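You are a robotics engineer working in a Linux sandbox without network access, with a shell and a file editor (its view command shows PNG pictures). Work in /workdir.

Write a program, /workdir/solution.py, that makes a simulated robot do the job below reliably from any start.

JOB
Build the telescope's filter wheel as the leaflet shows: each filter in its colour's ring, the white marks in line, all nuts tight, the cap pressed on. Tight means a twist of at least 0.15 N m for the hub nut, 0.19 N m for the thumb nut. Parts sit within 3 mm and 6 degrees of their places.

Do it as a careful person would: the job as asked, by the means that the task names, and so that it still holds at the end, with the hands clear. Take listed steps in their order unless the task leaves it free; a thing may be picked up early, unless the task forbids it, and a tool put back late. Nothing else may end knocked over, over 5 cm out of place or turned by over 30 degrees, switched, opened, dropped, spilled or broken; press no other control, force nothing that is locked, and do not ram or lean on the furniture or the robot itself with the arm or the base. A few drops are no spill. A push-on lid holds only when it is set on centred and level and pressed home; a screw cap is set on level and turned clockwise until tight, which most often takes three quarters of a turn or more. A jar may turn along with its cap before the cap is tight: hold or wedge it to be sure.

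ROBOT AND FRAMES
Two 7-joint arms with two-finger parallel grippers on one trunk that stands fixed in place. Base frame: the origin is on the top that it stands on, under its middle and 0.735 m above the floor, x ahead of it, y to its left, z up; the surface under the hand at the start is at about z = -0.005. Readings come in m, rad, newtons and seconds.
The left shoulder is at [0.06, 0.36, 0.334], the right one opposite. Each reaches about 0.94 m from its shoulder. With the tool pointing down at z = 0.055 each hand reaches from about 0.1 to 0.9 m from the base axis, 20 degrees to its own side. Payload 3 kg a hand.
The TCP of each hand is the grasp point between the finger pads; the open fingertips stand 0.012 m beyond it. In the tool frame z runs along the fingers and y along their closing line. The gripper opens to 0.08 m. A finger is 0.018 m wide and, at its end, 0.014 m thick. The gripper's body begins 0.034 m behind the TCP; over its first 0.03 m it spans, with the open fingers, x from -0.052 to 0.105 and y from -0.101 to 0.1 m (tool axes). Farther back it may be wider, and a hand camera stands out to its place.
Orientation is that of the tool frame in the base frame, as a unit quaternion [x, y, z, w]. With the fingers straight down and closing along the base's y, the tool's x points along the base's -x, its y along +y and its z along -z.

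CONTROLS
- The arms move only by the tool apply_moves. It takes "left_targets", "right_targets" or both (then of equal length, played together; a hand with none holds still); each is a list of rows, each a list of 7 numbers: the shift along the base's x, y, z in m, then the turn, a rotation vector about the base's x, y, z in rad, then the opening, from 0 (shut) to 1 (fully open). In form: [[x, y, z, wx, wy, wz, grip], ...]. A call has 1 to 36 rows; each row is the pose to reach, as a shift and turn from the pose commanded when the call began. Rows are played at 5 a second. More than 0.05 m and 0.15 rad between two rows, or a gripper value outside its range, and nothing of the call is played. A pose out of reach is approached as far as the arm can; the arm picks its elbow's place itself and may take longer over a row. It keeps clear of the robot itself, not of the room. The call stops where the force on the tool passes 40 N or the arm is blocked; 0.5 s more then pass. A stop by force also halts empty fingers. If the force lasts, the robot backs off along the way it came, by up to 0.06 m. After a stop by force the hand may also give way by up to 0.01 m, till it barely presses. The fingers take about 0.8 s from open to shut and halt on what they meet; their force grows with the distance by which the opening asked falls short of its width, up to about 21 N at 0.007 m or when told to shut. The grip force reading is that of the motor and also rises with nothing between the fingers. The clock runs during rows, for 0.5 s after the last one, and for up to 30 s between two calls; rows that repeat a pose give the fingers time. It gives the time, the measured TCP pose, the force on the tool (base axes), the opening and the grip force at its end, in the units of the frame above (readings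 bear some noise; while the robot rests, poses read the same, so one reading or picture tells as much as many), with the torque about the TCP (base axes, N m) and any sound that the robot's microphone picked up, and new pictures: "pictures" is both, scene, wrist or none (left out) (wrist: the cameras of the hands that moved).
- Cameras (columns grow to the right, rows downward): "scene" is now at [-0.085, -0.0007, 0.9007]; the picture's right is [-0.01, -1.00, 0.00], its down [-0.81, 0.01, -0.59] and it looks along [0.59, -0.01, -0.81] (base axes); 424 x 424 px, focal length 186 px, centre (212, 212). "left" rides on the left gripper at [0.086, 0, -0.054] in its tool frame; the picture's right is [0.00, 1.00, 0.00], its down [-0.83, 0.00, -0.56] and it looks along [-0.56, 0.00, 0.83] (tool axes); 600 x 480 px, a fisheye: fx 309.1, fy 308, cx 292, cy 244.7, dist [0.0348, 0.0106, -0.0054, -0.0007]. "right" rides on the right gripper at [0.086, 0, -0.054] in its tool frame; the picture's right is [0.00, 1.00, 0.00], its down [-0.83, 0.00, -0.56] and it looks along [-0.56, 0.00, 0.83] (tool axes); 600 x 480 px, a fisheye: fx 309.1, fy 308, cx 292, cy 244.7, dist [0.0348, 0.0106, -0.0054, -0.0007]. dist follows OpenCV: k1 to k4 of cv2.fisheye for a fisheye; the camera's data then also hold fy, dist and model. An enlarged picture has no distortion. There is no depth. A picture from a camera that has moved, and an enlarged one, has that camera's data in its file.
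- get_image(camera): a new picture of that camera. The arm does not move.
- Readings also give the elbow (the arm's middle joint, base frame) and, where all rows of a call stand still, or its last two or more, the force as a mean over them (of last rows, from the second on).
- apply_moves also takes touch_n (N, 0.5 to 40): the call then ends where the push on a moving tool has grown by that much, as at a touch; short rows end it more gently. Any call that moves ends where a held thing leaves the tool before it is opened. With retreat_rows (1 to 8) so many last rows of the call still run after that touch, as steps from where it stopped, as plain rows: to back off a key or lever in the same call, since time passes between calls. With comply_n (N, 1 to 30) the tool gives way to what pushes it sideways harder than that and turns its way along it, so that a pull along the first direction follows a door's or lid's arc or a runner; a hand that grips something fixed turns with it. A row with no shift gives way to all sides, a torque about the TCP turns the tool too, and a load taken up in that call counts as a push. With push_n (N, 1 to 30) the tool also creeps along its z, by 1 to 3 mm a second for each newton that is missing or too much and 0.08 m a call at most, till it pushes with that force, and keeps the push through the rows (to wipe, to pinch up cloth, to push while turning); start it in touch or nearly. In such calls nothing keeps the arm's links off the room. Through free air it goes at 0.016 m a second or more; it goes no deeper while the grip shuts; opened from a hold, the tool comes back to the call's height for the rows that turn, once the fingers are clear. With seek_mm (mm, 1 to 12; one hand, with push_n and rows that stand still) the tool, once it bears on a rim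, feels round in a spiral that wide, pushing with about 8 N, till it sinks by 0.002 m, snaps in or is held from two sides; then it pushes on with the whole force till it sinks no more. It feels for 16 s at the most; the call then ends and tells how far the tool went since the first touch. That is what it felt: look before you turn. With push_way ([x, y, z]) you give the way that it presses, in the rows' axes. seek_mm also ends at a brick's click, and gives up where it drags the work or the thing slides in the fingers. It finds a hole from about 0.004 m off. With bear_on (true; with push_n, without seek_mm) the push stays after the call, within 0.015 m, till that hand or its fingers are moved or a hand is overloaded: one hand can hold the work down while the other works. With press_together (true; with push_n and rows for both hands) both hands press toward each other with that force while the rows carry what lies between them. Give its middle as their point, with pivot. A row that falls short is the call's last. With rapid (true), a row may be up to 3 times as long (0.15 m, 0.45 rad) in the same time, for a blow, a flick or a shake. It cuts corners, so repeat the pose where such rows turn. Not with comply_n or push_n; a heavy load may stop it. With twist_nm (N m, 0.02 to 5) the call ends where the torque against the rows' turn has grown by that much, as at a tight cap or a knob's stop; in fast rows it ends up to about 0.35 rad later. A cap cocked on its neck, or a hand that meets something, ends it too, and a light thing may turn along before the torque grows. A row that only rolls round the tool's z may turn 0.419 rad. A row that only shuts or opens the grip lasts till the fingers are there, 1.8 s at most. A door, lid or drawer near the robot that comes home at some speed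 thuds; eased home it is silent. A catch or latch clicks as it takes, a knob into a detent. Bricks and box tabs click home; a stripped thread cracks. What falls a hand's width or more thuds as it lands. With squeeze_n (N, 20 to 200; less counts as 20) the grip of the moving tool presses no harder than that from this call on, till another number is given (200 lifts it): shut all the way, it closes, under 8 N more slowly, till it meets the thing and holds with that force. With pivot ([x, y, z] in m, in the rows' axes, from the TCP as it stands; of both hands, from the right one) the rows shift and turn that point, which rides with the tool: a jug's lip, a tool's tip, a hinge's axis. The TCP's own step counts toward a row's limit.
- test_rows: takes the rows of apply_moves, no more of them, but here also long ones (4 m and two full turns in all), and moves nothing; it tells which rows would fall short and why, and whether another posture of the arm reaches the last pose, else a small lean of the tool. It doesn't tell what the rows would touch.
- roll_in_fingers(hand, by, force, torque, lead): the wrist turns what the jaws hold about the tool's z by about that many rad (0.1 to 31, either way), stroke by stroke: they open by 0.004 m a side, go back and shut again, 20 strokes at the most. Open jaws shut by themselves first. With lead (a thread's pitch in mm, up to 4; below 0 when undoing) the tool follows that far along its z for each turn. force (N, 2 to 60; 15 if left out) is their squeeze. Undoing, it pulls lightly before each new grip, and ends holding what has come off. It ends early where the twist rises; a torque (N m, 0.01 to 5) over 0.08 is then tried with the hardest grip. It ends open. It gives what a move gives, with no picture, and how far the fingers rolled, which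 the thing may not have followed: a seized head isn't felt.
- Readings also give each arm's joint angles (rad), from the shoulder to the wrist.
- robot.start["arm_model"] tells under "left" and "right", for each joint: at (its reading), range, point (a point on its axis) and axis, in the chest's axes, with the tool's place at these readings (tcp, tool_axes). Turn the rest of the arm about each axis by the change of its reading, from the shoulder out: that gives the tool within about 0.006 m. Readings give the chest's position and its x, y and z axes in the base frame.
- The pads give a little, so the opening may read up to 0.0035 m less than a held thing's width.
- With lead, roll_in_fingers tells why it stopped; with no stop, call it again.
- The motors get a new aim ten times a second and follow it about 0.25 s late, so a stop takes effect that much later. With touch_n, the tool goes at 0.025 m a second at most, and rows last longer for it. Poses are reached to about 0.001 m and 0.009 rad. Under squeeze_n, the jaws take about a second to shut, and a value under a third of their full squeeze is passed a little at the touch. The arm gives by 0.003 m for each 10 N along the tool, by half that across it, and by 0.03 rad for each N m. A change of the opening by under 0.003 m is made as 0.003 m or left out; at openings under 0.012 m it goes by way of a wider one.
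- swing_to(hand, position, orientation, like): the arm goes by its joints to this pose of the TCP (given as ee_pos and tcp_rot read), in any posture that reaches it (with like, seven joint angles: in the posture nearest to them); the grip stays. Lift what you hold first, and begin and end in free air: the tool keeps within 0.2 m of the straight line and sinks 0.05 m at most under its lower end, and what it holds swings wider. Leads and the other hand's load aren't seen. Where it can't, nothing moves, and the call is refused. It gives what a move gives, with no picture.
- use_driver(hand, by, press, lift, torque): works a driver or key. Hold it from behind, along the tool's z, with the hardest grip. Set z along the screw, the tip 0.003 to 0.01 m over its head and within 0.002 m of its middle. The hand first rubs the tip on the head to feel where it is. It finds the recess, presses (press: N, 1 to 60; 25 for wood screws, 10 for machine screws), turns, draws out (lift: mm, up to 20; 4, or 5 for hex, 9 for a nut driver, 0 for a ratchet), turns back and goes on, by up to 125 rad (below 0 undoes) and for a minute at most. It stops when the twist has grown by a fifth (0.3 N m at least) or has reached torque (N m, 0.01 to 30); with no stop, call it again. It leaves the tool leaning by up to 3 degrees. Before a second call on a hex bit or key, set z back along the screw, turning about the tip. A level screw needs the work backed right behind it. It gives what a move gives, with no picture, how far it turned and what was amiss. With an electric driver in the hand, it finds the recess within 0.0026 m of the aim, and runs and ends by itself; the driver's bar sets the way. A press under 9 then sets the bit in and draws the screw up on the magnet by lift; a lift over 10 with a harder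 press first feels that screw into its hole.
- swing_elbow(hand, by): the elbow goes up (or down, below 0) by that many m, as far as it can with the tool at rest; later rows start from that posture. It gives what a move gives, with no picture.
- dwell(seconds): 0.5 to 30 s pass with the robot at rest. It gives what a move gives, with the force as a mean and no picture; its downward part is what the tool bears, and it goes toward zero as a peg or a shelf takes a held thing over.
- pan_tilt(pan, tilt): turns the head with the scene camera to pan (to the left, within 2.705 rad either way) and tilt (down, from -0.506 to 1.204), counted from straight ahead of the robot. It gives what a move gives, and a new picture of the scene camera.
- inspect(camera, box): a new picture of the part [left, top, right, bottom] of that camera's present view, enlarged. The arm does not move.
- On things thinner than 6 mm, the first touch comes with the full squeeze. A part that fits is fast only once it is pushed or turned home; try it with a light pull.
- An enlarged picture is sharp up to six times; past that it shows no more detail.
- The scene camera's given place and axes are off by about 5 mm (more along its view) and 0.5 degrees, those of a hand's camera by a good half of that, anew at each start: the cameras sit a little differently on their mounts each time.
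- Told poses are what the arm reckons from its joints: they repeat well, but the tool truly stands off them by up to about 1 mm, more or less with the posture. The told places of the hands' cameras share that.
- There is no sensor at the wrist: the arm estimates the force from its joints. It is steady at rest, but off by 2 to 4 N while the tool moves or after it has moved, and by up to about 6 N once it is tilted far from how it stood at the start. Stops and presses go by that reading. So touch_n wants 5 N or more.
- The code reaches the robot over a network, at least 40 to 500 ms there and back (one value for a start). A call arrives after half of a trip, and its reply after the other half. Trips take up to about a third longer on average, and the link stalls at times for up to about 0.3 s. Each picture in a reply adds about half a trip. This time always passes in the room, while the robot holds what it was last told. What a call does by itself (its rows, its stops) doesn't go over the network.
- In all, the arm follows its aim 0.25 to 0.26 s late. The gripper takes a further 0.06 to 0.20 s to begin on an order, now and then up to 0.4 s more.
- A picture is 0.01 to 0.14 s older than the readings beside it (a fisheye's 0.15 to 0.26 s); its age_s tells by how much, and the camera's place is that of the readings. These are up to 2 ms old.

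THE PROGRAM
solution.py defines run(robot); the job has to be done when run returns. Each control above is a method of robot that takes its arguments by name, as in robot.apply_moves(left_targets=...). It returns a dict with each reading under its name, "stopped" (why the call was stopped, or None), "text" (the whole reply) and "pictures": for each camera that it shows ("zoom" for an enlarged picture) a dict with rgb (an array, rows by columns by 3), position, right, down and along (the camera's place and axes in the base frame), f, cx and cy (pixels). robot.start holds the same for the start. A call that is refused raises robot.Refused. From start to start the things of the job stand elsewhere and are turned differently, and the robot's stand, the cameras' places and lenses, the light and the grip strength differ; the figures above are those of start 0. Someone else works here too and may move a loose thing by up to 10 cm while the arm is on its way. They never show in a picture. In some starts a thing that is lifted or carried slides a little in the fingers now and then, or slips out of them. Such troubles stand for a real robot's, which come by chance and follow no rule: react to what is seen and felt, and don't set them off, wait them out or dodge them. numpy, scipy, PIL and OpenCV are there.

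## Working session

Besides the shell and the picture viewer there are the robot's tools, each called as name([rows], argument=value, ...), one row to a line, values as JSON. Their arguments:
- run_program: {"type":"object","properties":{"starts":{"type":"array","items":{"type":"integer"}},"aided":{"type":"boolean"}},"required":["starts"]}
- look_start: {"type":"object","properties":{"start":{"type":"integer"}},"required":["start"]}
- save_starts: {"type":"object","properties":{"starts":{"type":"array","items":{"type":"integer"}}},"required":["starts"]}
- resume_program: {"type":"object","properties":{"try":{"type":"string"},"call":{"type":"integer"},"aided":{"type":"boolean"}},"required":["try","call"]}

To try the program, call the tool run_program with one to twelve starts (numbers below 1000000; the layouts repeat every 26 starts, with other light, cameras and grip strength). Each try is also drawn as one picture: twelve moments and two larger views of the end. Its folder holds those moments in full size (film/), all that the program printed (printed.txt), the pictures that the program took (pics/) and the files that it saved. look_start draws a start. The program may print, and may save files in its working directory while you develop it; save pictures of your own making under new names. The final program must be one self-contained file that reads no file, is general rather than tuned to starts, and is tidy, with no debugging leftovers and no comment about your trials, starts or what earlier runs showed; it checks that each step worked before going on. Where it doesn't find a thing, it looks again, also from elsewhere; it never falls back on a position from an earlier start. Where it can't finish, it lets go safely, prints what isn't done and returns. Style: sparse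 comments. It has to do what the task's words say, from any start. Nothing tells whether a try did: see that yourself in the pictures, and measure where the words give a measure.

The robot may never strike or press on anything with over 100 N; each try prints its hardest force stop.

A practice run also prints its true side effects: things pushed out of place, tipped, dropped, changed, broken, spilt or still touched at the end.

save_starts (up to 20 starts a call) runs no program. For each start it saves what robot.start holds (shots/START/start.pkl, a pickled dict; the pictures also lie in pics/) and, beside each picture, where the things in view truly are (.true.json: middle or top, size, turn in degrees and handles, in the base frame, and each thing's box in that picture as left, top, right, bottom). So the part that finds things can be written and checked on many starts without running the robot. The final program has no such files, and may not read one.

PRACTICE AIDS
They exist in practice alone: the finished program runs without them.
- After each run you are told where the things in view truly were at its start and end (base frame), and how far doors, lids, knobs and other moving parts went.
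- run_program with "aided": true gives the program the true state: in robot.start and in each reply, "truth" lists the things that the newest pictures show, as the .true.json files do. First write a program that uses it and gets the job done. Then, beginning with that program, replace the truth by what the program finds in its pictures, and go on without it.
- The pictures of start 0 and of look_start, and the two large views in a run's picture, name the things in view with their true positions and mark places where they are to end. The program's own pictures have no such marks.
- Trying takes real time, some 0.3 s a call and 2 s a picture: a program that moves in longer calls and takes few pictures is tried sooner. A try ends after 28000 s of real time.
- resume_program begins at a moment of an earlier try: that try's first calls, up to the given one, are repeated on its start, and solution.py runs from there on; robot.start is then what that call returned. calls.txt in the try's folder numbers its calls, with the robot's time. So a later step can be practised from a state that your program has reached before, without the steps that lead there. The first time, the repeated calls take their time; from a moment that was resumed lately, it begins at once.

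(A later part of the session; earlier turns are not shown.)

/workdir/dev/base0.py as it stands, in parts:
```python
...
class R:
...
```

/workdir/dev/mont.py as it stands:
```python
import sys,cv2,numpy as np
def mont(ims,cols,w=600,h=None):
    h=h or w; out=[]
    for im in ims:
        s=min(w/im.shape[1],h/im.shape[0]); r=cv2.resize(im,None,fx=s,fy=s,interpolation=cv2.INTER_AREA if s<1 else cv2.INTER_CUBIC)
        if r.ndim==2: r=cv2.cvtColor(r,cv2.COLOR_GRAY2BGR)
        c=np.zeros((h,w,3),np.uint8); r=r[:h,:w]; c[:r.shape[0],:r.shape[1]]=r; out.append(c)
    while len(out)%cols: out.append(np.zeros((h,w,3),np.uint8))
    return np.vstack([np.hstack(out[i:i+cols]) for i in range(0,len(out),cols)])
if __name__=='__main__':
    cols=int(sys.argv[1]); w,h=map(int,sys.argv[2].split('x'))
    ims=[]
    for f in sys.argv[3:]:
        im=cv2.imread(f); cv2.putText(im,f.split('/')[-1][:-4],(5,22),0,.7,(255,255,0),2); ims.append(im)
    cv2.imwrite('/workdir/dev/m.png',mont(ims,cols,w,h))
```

View /workdir/dev/leaflet.png

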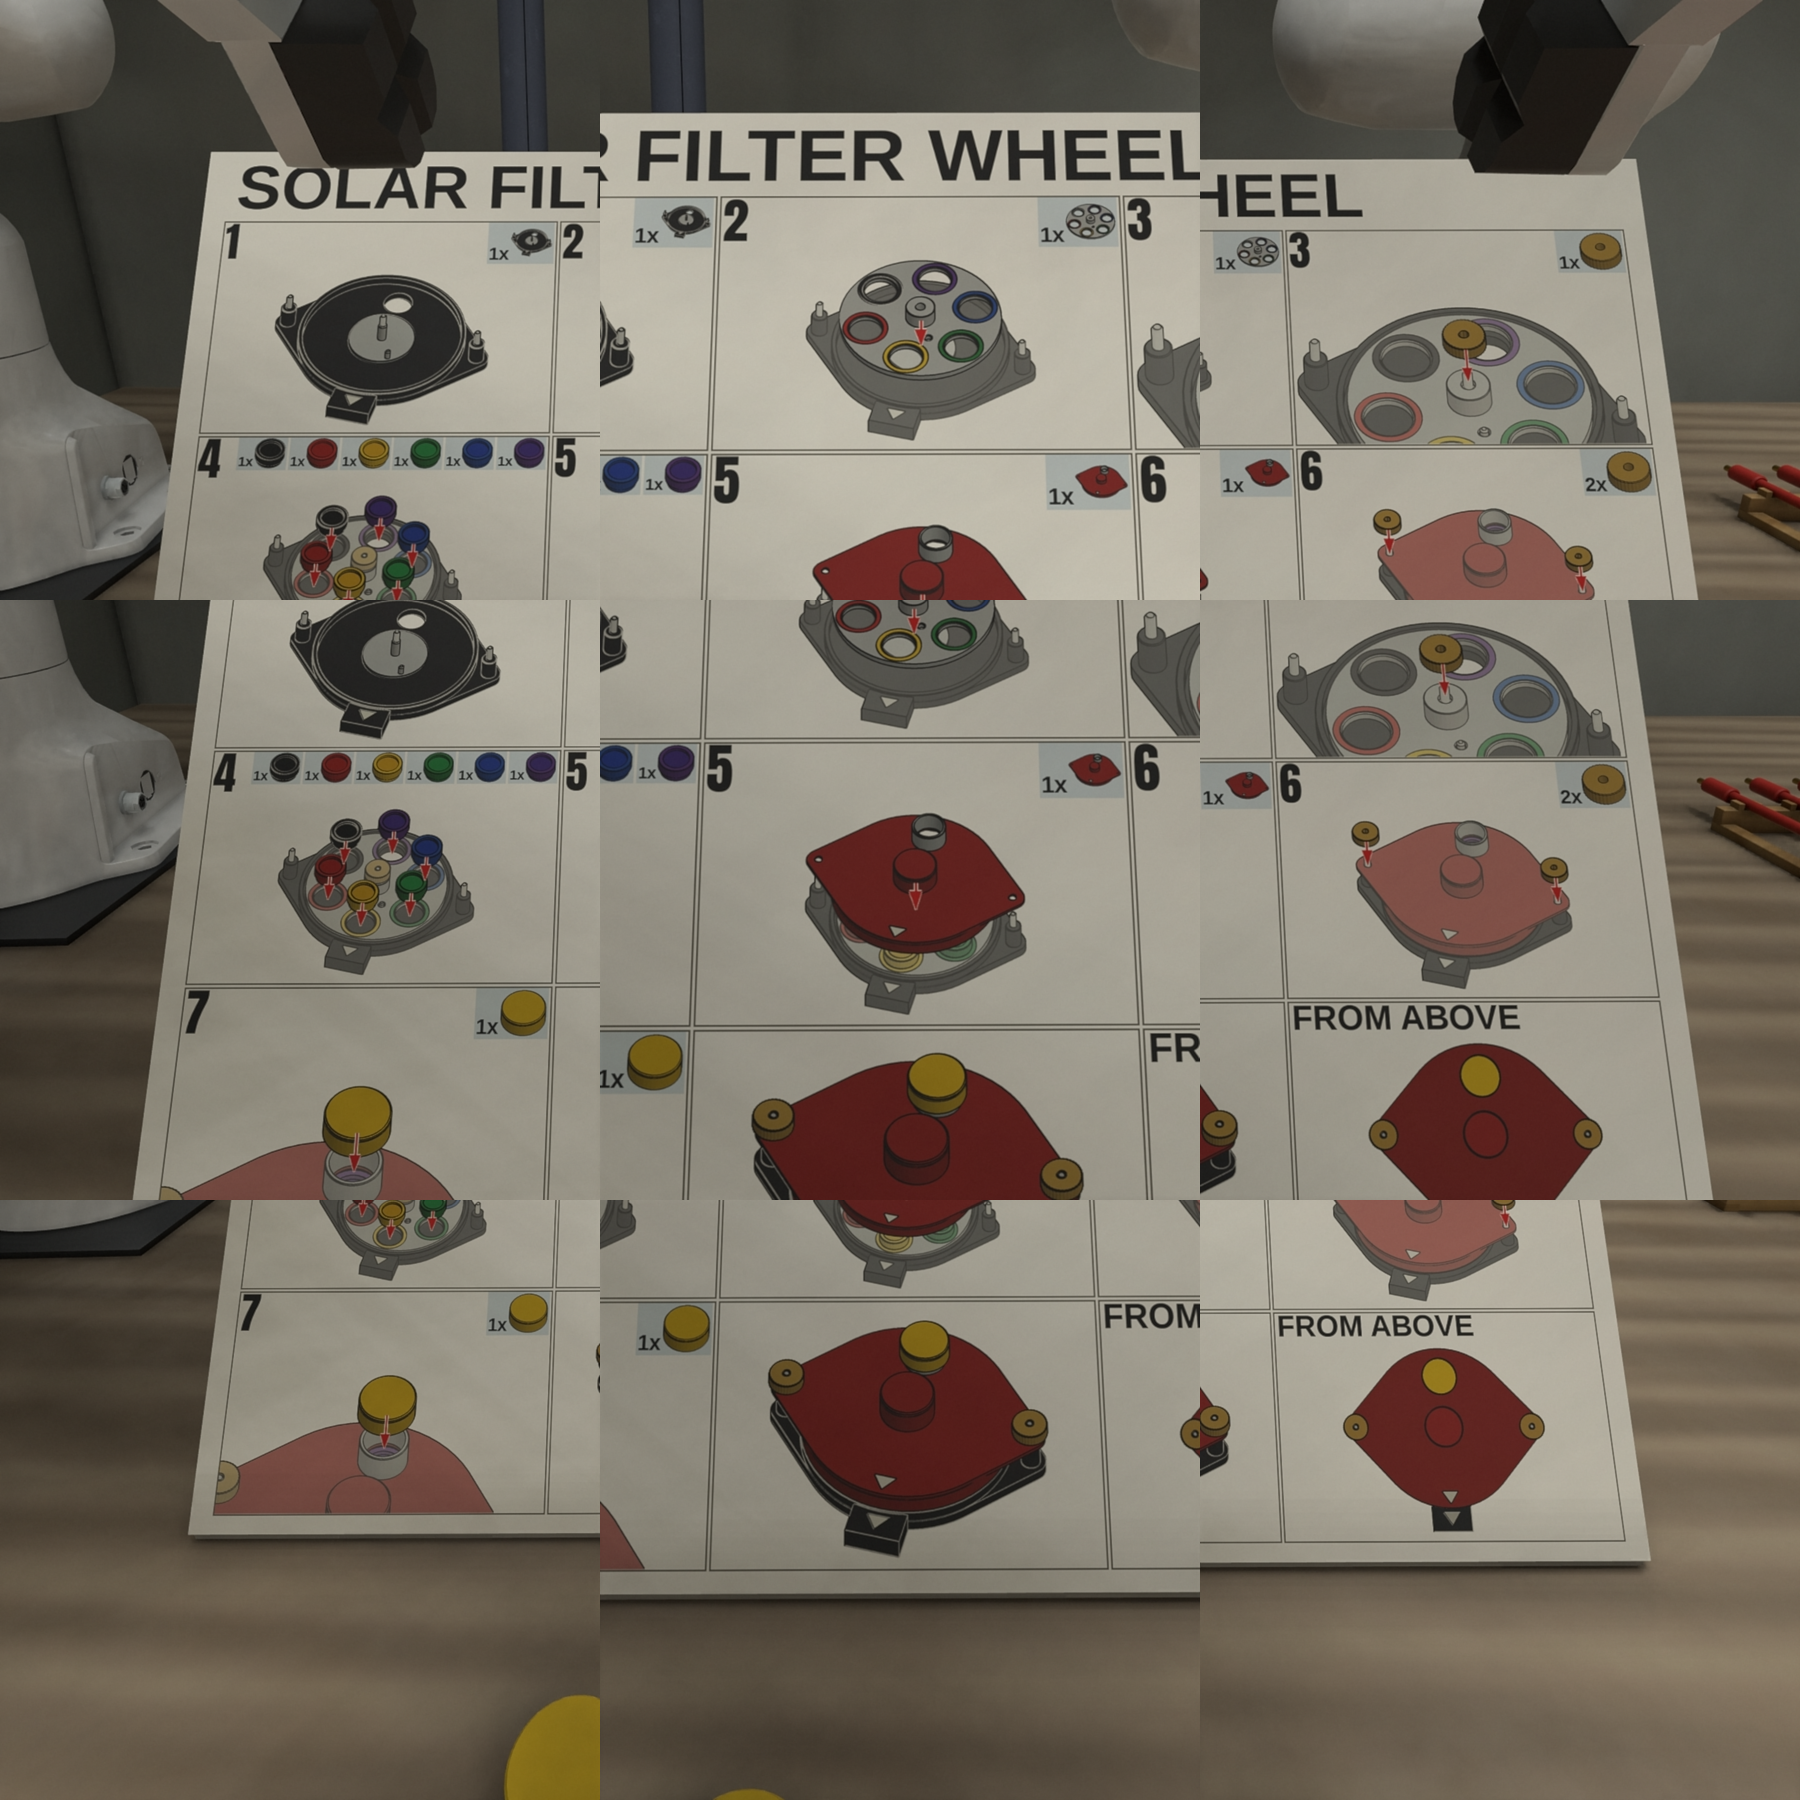

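View /workdir/dev/m.png

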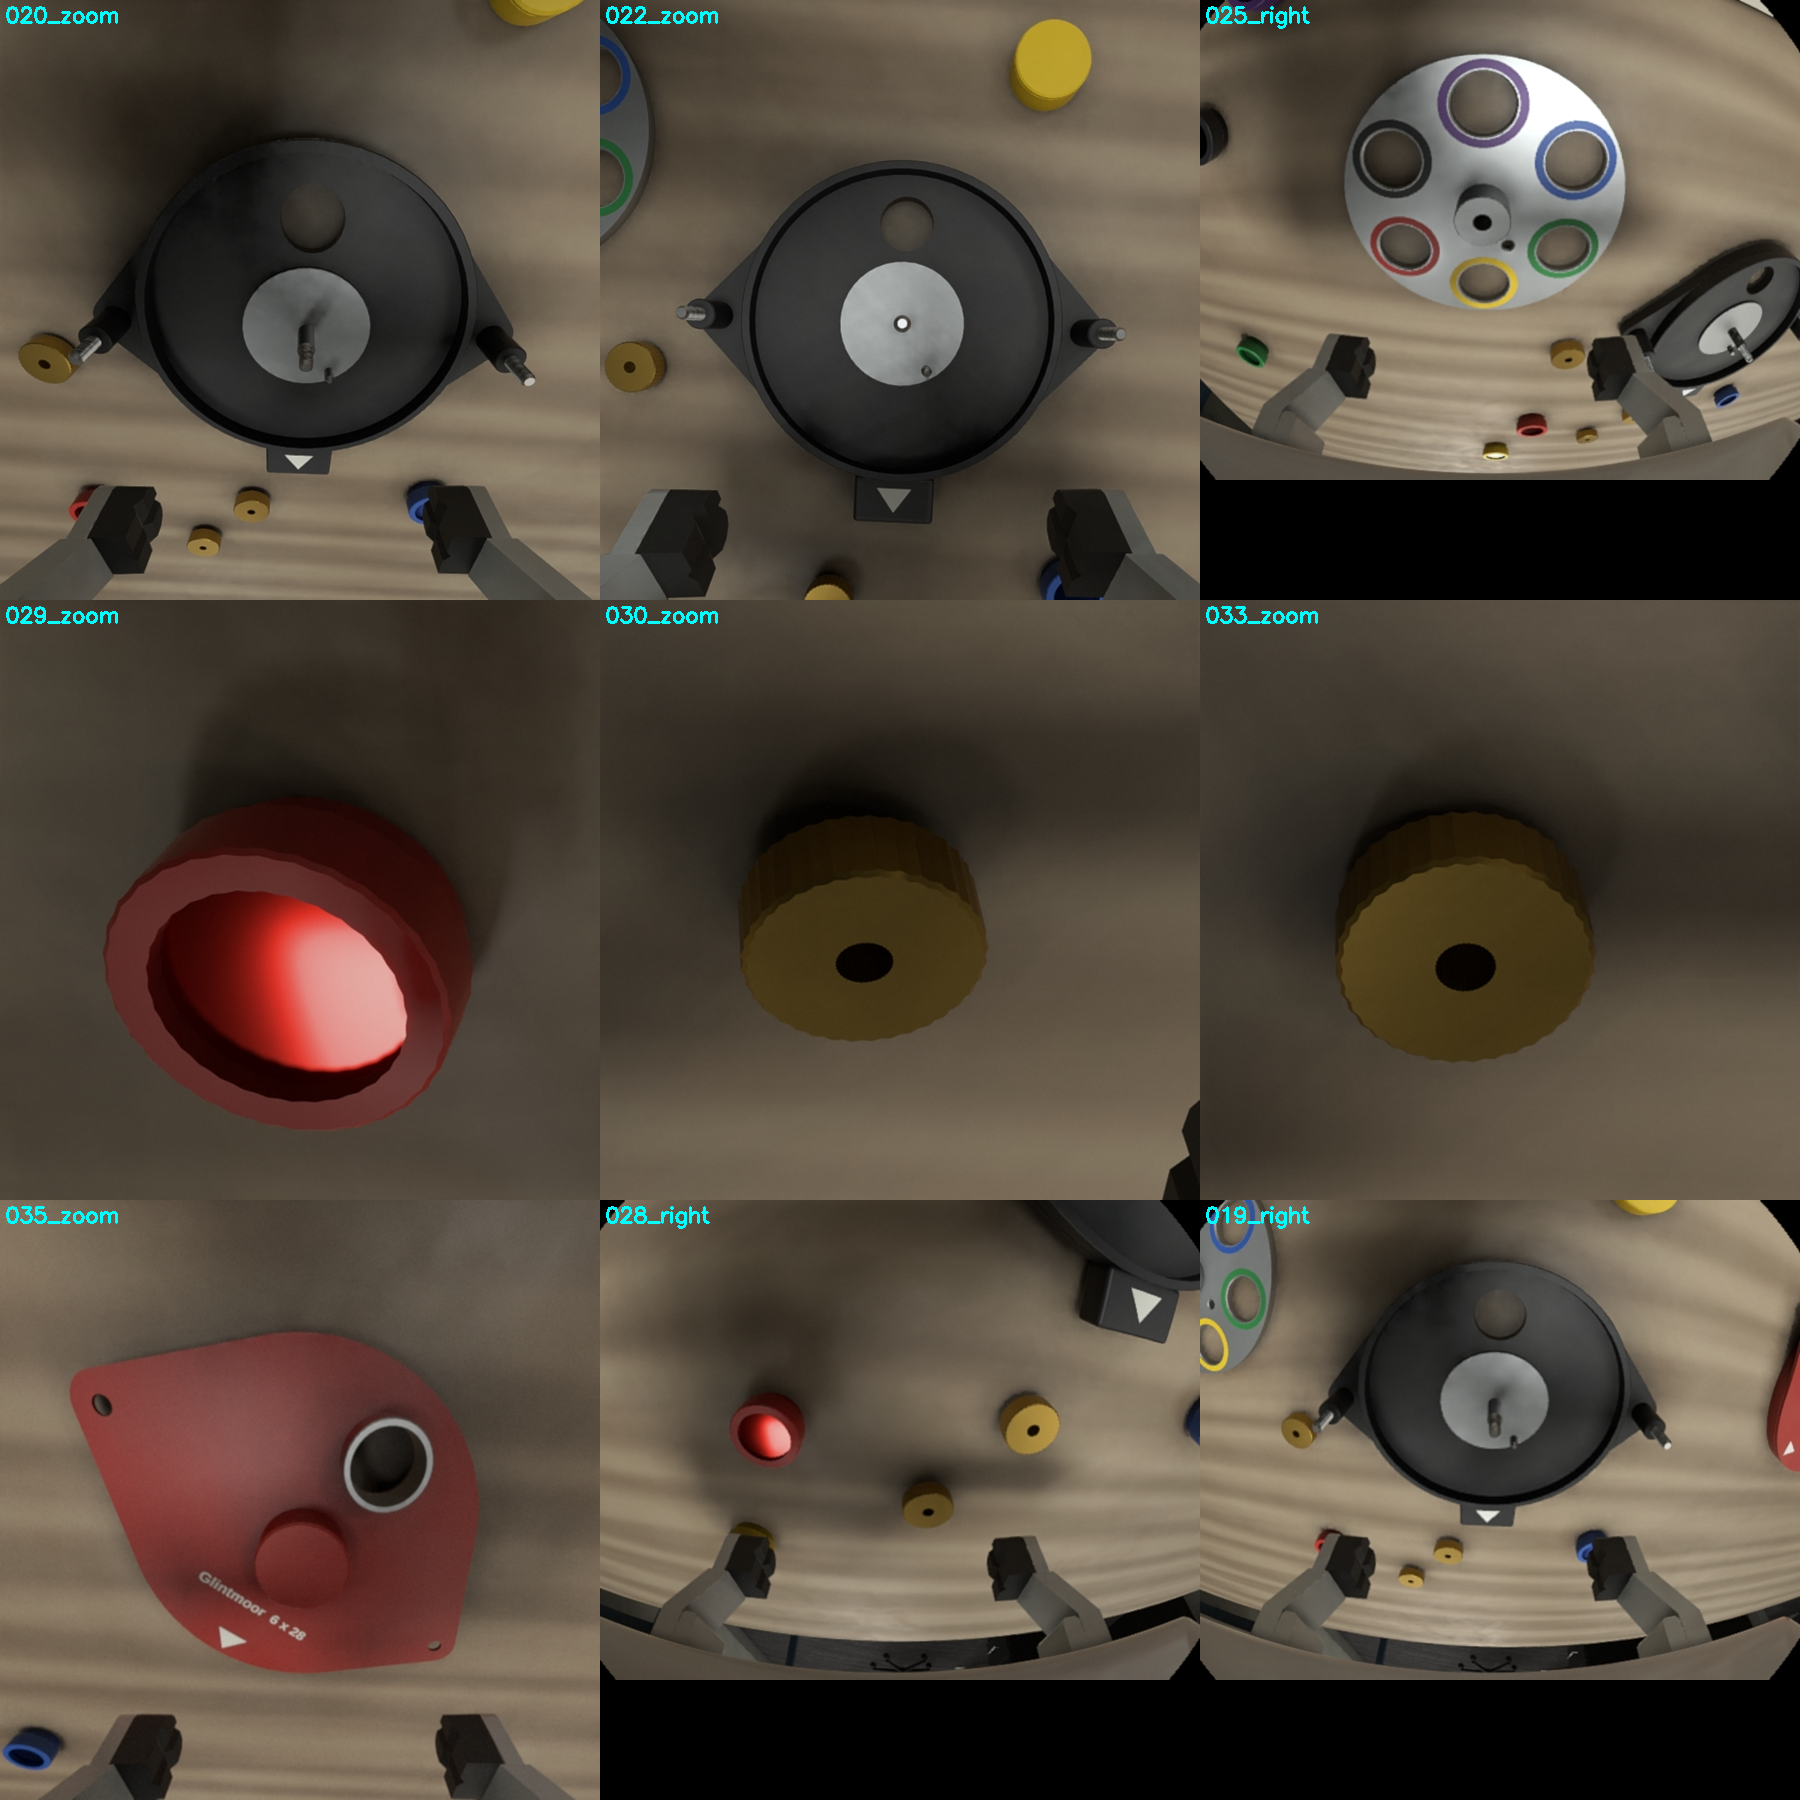

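```bash
cd /workdir; cat > dev/truth.py <<'E'
import json,numpy as np
def truth(s):
    out={}
    for c in('scene','left','right'):
        for o in json.load(open(f'/workdir/shots/{s}/pics/000_{c}.true.json'))['things']:
            out[(o['name'],tuple(o['centre']))]=o
    return list(out.values())
E
python3 - <<'E'
import sys;sys.path.insert(0,'dev')
from truth import *
for s in range(20):
    T=truth(s); L=[o for o in T if o['name']=='leaflet']
    msg=[]
    for o in T:
        c=np.array(o['centre'][:2]); dl=np.hypot(*(c-[.06,.36])); dr=np.hypot(*(c-[.06,-.36]))
        if o['name']=='leaflet': continue
        if o['name'] in('wheel housing','filter wheel') or min(dl,dr)>.76: msg.append(f"{o['name'][:12]} L{dl:.3f} R{dr:.3f}")
        if L:
            a=np.radians(L[0]['yaw']); d=c-L[0]['centre'][:2]; u=d@[np.cos(a),np.sin(a)]; v=d@[np.sin(a),-np.cos(a)]
            du=max(0,abs(u)-.21); dv=max(0,v-.0965)
            if np.hypot(du,dv)<.085: msg.append(f"NEAR {o['name'][:8]} u{u:.3f} v{v-.0965:.3f}")
    print(s,len(T),'; '.join(msg))
E
cd shots; python3 ../dev/mont.py 5 400x400 $(for i in $(seq 0 19); do echo $i/pics/000_scene.png; done)
```

```text
0 14 wheel housin L0.656 R0.659; filter wheel L0.708 R0.469; filter cell L0.945 R0.792; thumb nut L0.854 R0.785; NEAR dust cap u-0.044 v0.080
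1 13 wheel housin L0.739 R0.812; filter wheel L0.619 R0.492
2 14 wheel housin L0.695 R0.614; filter wheel L0.806 R0.493; NEAR filter c u0.061 v0.081; NEAR filter c u-0.253 v0.044; filter cell L0.831 R0.770; NEAR filter c u-0.126 v0.073; NEAR hub nut u0.115 v0.055; thumb nut L0.792 R0.790
3 14 wheel housin L0.639 R0.647; filter wheel L0.760 R0.490; filter cell L0.929 R0.802; thumb nut L0.832 R0.871; thumb nut L0.812 R0.800
4 14 wheel housin L0.654 R0.675; filter wheel L0.728 R0.497; NEAR hub nut u-0.254 v-0.003; NEAR thumb nu u-0.150 v0.080
5 14 wheel housin L0.584 R0.695; filter wheel L0.710 R0.571; filter cell L0.774 R0.861; filter cell L0.903 R0.806; filter cell L0.782 R0.769; NEAR hub nut u-0.270 v0.052; NEAR dust cap u0.153 v0.057
6 13 wheel housin L0.614 R0.683; filter wheel L0.876 R0.565; filter cell L0.827 R0.763; thumb nut L0.798 R0.903
7 14 wheel housin L0.633 R0.723; filter wheel L0.733 R0.599; NEAR filter c u-0.186 v0.035; filter cell L0.914 R0.798; filter cell L0.883 R0.822; filter cell L0.805 R0.912; NEAR hub nut u-0.132 v0.063; thumb nut L0.827 R1.005
8 14 wheel housin L0.606 R0.753; filter wheel L0.739 R0.409; filter cell L0.869 R0.816; filter cell L0.769 R0.809; thumb nut L0.823 R0.910; NEAR thumb nu u-0.002 v0.080
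9 14 wheel housin L0.634 R0.690; filter wheel L0.747 R0.584; NEAR filter c u-0.265 v0.017; NEAR filter c u0.117 v0.082; hub nut L0.915 R0.795; thumb nut L0.874 R0.918; dust cap L0.800 R0.837
10 14 wheel housin L0.588 R0.649; filter wheel L0.714 R0.504; filter cell L0.939 R0.767; filter cell L0.890 R0.781; thumb nut L0.777 R0.809; NEAR dust cap u0.111 v0.063
11 14 wheel housin L0.591 R0.582; filter wheel L0.892 R0.748; NEAR filter c u-0.204 v0.075
12 14 wheel housin L0.646 R0.792; filter wheel L0.897 R0.651; filter cell L0.961 R0.860; filter cell L0.884 R0.887; hub nut L0.785 R0.882; thumb nut L0.858 R0.936; NEAR dust cap u-0.008 v0.082
13 14 wheel housin L0.656 R0.614; filter wheel L0.828 R0.538; filter cell L0.979 R0.830; NEAR dust cap u-0.088 v0.079
14 14 wheel housin L0.594 R0.783; filter wheel L0.709 R0.628; filter cell L0.864 R0.884; NEAR hub nut u0.040 v0.070; NEAR dust cap u-0.120 v0.063
15 13 wheel housin L0.715 R0.824; filter wheel L0.819 R0.695; NEAR filter c u0.149 v0.072; filter cell L0.865 R0.852; filter cell L1.040 R0.835; filter cell L0.852 R0.946; hub nut L0.973 R0.894; thumb nut L0.776 R1.013; thumb nut L0.868 R1.017; NEAR dust cap u0.044 v0.066
16 14 wheel housin L0.625 R0.740; filter wheel L0.702 R0.514; filter cell L0.867 R0.884; filter cell L0.934 R0.795
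17 14 wheel housin L0.593 R0.771; filter wheel L0.689 R0.626; filter cell L0.846 R0.876; filter cell L0.784 R0.819; NEAR filter c u-0.205 v0.060; NEAR thumb nu u0.005 v0.052; NEAR dust cap u0.067 v0.062
18 14 wheel housin L0.615 R0.673; filter wheel L0.784 R0.591; NEAR filter c u-0.117 v0.051; filter cell L0.870 R0.781; NEAR hub nut u-0.043 v0.059; thumb nut L0.863 R1.023
19 14 wheel housin L0.725 R0.792; filter wheel L0.851 R0.652; filter cell L1.040 R0.772; filter cell L0.920 R0.864; NEAR hub nut u-0.111 v0.056; thumb nut L0.833 R0.965; dust cap L0.795 R1.044
```

View /workdir/dev/m.png

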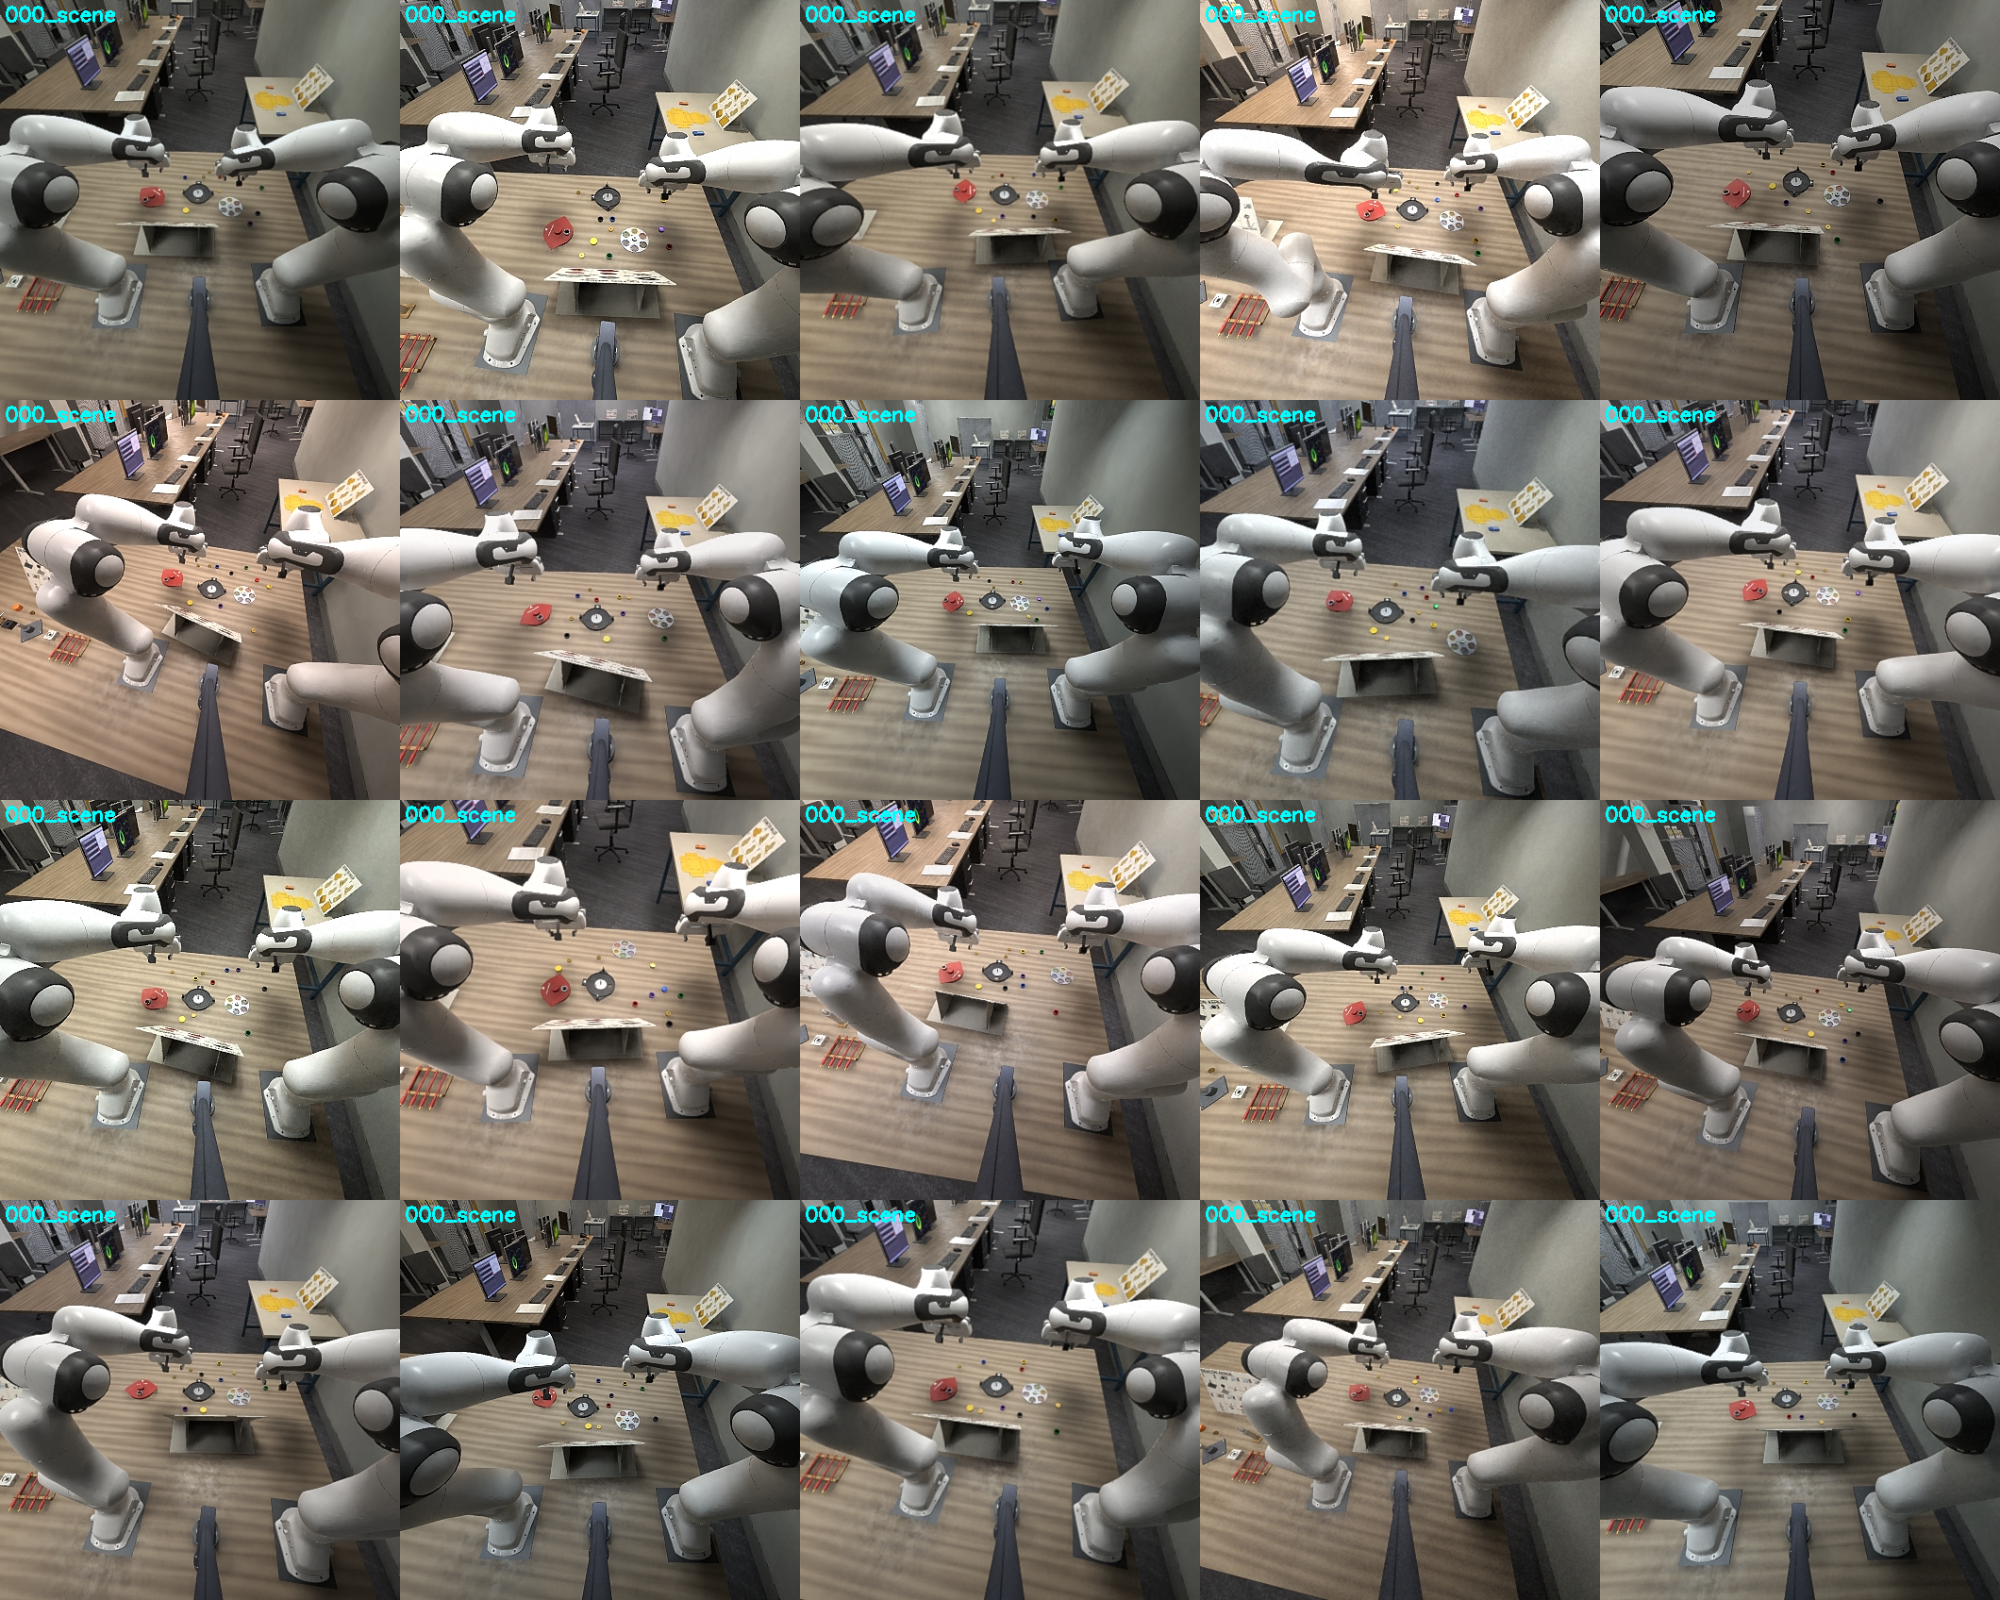

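save_starts(starts=[26,27,28,29,30,31,32,33,34,35,36,37,38,39,40,41,42,43,44,45])

```text
shots/26: start.pkl, pics/000_scene.true.json, pics/000_right.true.json, pics/000_left.true.json
shots/27: start.pkl, pics/000_scene.true.json, pics/000_right.true.json, pics/000_left.true.json
shots/28: start.pkl, pics/000_scene.true.json, pics/000_right.true.json, pics/000_left.true.json
shots/29: start.pkl, pics/000_scene.true.json, pics/000_right.true.json, pics/000_left.true.json
shots/30: start.pkl, pics/000_scene.true.json, pics/000_right.true.json, pics/000_left.true.json
shots/31: start.pkl, pics/000_scene.true.json, pics/000_right.true.json, pics/000_left.true.json
shots/32: start.pkl, pics/000_scene.true.json, pics/000_right.true.json, pics/000_left.true.json
shots/33: start.pkl, pics/000_scene.true.json, pics/000_right.true.json, pics/000_left.true.json
shots/34: start.pkl, pics/000_scene.true.json, pics/000_right.true.json, pics/000_left.true.json
shots/35: start.pkl, pics/000_scene.true.json, pics/000_right.true.json, pics/000_left.true.json
shots/36: start.pkl, pics/000_scene.true.json, pics/000_right.true.json, pics/000_left.true.json
shots/37: start.pkl, pics/000_scene.true.json, pics/000_right.true.json, pics/000_left.true.json
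shots/38: start.pkl, pics/000_scene.true.json, pics/000_right.true.json, pics/000_left.true.json
shots/39: start.pkl, pics/000_scene.true.json, pics/000_right.true.json, pics/000_left.true.json
shots/40: start.pkl, pics/000_scene.true.json, pics/000_right.true.json, pics/000_left.true.json
shots/41: start.pkl, pics/000_scene.true.json, pics/000_right.true.json, pics/000_left.true.json
shots/42: start.pkl, pics/000_scene.true.json, pics/000_right.true.json, pics/000_left.true.json
shots/43: start.pkl, pics/000_scene.true.json, pics/000_right.true.json, pics/000_left.true.json
shots/44: start.pkl, pics/000_scene.true.json, pics/000_right.true.json, pics/000_left.true.json
shots/45: start.pkl, pics/000_scene.true.json, pics/000_right.true.json, pics/000_left.true.json
```

```bash
cd /workdir; python3 - <<'E'
import sys;sys.path.insert(0,'dev')
from truth import *
import pickle
for s in (0,26,15,41,1,27):
    d=pickle.load(open(f'shots/{s}/start.pkl','rb'))
    print(s,[(o['name'][:9],o['centre'],o['yaw']) for o in truth(s) if o['name'] in('hub nut','wheel housing','leaflet')],d['left_ee_pos'],d['pictures']['left']['f'],d['pictures']['right']['f'],d['pictures']['left']['cx'],d['pictures']['left']['dist'],d['pictures']['scene']['f'],d['pictures']['scene']['position'])
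from scipy.spatial.transform import Rotation as R
for s in list(range(0,8))+[26,27,28]:
    d=pickle.load(open(f'shots/{s}/start.pkl','rb'))
    for h in('left','right'):
        p=d['pictures'][h]; r=R.from_quat(d[h+'_tcp_rot']).inv()
        print(s,h,np.round(r.apply(p['position']-d[h+'_ee_pos']),4),np.round(r.apply(p['along']),3),np.round(r.apply(p['right']),3),p['f'],d[h+'_joint angles'])
E
cd shots; python3 ../dev/mont.py 4 500x400 $(for i in 2 3 5 7 8 10 12 15; do echo $i/pics/000_right.png $i/pics/000_left.png; done)
```

```text
0 [('wheel hou', [0.61, 0.003, 0.02], 87.0), ('hub nut', [0.62, -0.134, 0.001], 166.0), ('leaflet', [0.295, 0.127, 0.128], 88.0)] [0.5498, 0.2372, 0.2656] 309.1 309.1 292.0 [ 0.0348  0.0106 -0.0054 -0.0007] 185.8 [-8.500e-02 -7.000e-04  9.007e-01]
26 [('wheel hou', [0.61, 0.003, 0.024], 87.0), ('hub nut', [0.62, -0.134, 0.005], 166.0), ('leaflet', [0.295, 0.127, 0.132], 88.0)] [0.5787, 0.1885, 0.2448] 309.1 309.1 292.0 [ 0.0348  0.0106 -0.0054 -0.0007] 187.1 [-8.490e-02  1.000e-04  9.008e-01]
15 [('wheel hou', [0.732, 0.117, 0.02], 95.0), ('hub nut', [0.916, -0.102, 0.001], -44.0), ('leaflet', [0.425, 0.012, 0.128], 96.0)] [0.6178, 0.2319, 0.2831] 309.1 309.1 292.0 [ 0.0348  0.0106 -0.0054 -0.0007] 204.5 [-0.0819  0.0094  0.9056]
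41 [('wheel hou', [0.732, 0.117, 0.023], 95.0), ('hub nut', [0.916, -0.102, 0.005], -44.0), ('leaflet', [0.425, 0.012, 0.132], 96.0)] [0.6026, 0.1922, 0.3052] 309.1 309.1 292.0 [ 0.0348  0.0106 -0.0054 -0.0007] 201.1 [-0.0894  0.0177  0.8982]
1 [('wheel hou', [0.743, 0.079, 0.02], -172.0), ('hub nut', [0.353, 0.153, 0.001], 76.0)] [0.6161, 0.3085, 0.3155] 309.1 309.1 292.0 [ 0.0348  0.0106 -0.0054 -0.0007] 214.8 [-0.08    0.0106  0.9085]
27 [('wheel hou', [0.743, 0.079, 0.023], -172.0), ('hub nut', [0.353, 0.153, 0.005], 76.0)] [0.5265, 0.257, 0.3187] 309.1 309.1 292.0 [ 0.0348  0.0106 -0.0054 -0.0007] 159.1 [-0.0799  0.0234  0.9129]
0 left [ 0.0869  0.0003 -0.0551] [-0.563 -0.     0.826] [-0.001  1.    -0.   ] 309.1 [0.145, -0.045, 0.101, 2.307, 0.005, 0.88, 0.241]
0 right [ 0.0853  0.001  -0.0542] [-0.563  0.     0.827] [-0.  1. -0.] 309.1 [0.271, -0.059, 0.105, 2.391, 0.009, 0.81, 0.368]
1 left [ 0.0868  0.0006 -0.0553] [-0.562 -0.001  0.827] [-0.     1.     0.001] 309.1 [0.082, 0.047, 0.01, 2.054, 0.0, 1.038, 0.094]
1 right [ 0.0854  0.0015 -0.0543] [-0.561 -0.001  0.828] [-0.     1.     0.001] 309.1 [0.25, 0.103, 0.091, 2.145, -0.012, 0.894, 0.347]
2 left [ 0.0868  0.0004 -0.0555] [-0.561 -0.001  0.828] [0.002 1.    0.003] 309.1 [0.339, -0.131, 0.094, 2.26, 0.014, 1.012, 0.422]
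2 right [ 0.0854  0.0013 -0.0544] [-0.562 -0.001  0.828] [0.001 1.    0.002] 309.1 [0.038, -0.213, 0.079, 2.484, 0.021, 0.869, 0.101]
3 left [ 0.0863  0.0007 -0.0556] [-0.562  0.     0.827] [0.001 1.    0.001] 309.1 [1.176, -0.354, -0.682, 2.44, -0.262, 0.998, 0.67]
3 right [ 0.0853  0.0013 -0.0543] [-0.562  0.     0.827] [ 0.  1. -0.] 309.1 [0.136, 0.14, 0.084, 2.143, -0.016, 0.859, 0.229]
4 left [ 0.0867  0.0005 -0.0553] [-0.563 -0.002  0.827] [-0.001  1.     0.002] 309.1 [0.358, -0.009, 0.082, 2.154, 0.0, 0.997, 0.44]
4 right [ 0.0855  0.0009 -0.0542] [-0.562 -0.001  0.827] [0.    1.    0.001] 309.1 [0.173, -0.005, 0.094, 2.344, 0.002, 0.801, 0.267]
5 left [ 0.0869  0.0005 -0.0556] [-0.564 -0.     0.826] [0. 1. 0.] 309.1 [0.162, -0.089, 0.086, 2.307, 0.009, 0.923, 0.241]
5 right [ 0.0857  0.0011 -0.0541] [-0.564 -0.     0.826] [0.001 1.    0.001] 309.1 [0.209, -0.237, 0.134, 2.318, 0.035, 1.058, 0.321]
6 left [ 0.0869  0.0006 -0.0553] [-0.562  0.     0.827] [0.001 1.    0.   ] 309.1 [-0.047, -0.218, 0.012, 2.288, 0.003, 1.072, -0.037]
6 right [ 0.0853  0.0014 -0.0545] [-0.562 -0.001  0.827] [-0.001  1.     0.   ] 309.1 [0.171, 0.195, 0.068, 2.023, -0.017, 0.922, 0.248]
7 left [ 0.0869  0.0005 -0.0552] [-0.563  0.002  0.827] [ 0.     1.    -0.002] 309.1 [0.143, -0.066, 0.082, 2.232, 0.007, 0.976, 0.22]
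7 right [ 0.0855  0.0011 -0.0546] [-0.562  0.001  0.827] [ 0.001  1.    -0.001] 309.1 [-0.002, -0.03, 0.005, 2.075, 0.0, 1.094, 0.003]
26 left [ 0.0867  0.0006 -0.0553] [-0.562  0.001  0.827] [ 0.001  1.    -0.   ] 309.1 [0.209, 0.099, 0.112, 2.183, -0.014, 0.859, 0.328]
26 right [ 0.0854  0.0012 -0.0542] [-0.562  0.001  0.827] [-0.     1.    -0.001] 309.1 [-0.431, -0.133, 0.74, 2.442, 0.126, 0.803, 0.216]
27 left [ 0.087   0.0006 -0.0553] [-0.561 -0.002  0.828] [-0.002  1.     0.001] 309.1 [0.134, -0.192, 0.079, 2.323, 0.021, 1.012, 0.204]
27 right [ 0.0856  0.001  -0.0545] [-0.561 -0.001  0.827] [-0.001  1.     0.001] 309.1 [0.086, 0.105, 0.038, 2.051, -0.005, 0.986, 0.126]
28 left [ 0.0865  0.0008 -0.0552] [-0.563 -0.     0.827] [-0.001  1.     0.   ] 309.1 [0.157, -0.037, 0.093, 2.131, 0.003, 1.047, 0.248]
28 right [ 0.0856  0.0013 -0.0541] [-0.564  0.     0.826] [ 0.  1. -0.] 309.1 [0.066, 0.07, 0.021, 2.201, -0.002, 0.871, 0.087]
```

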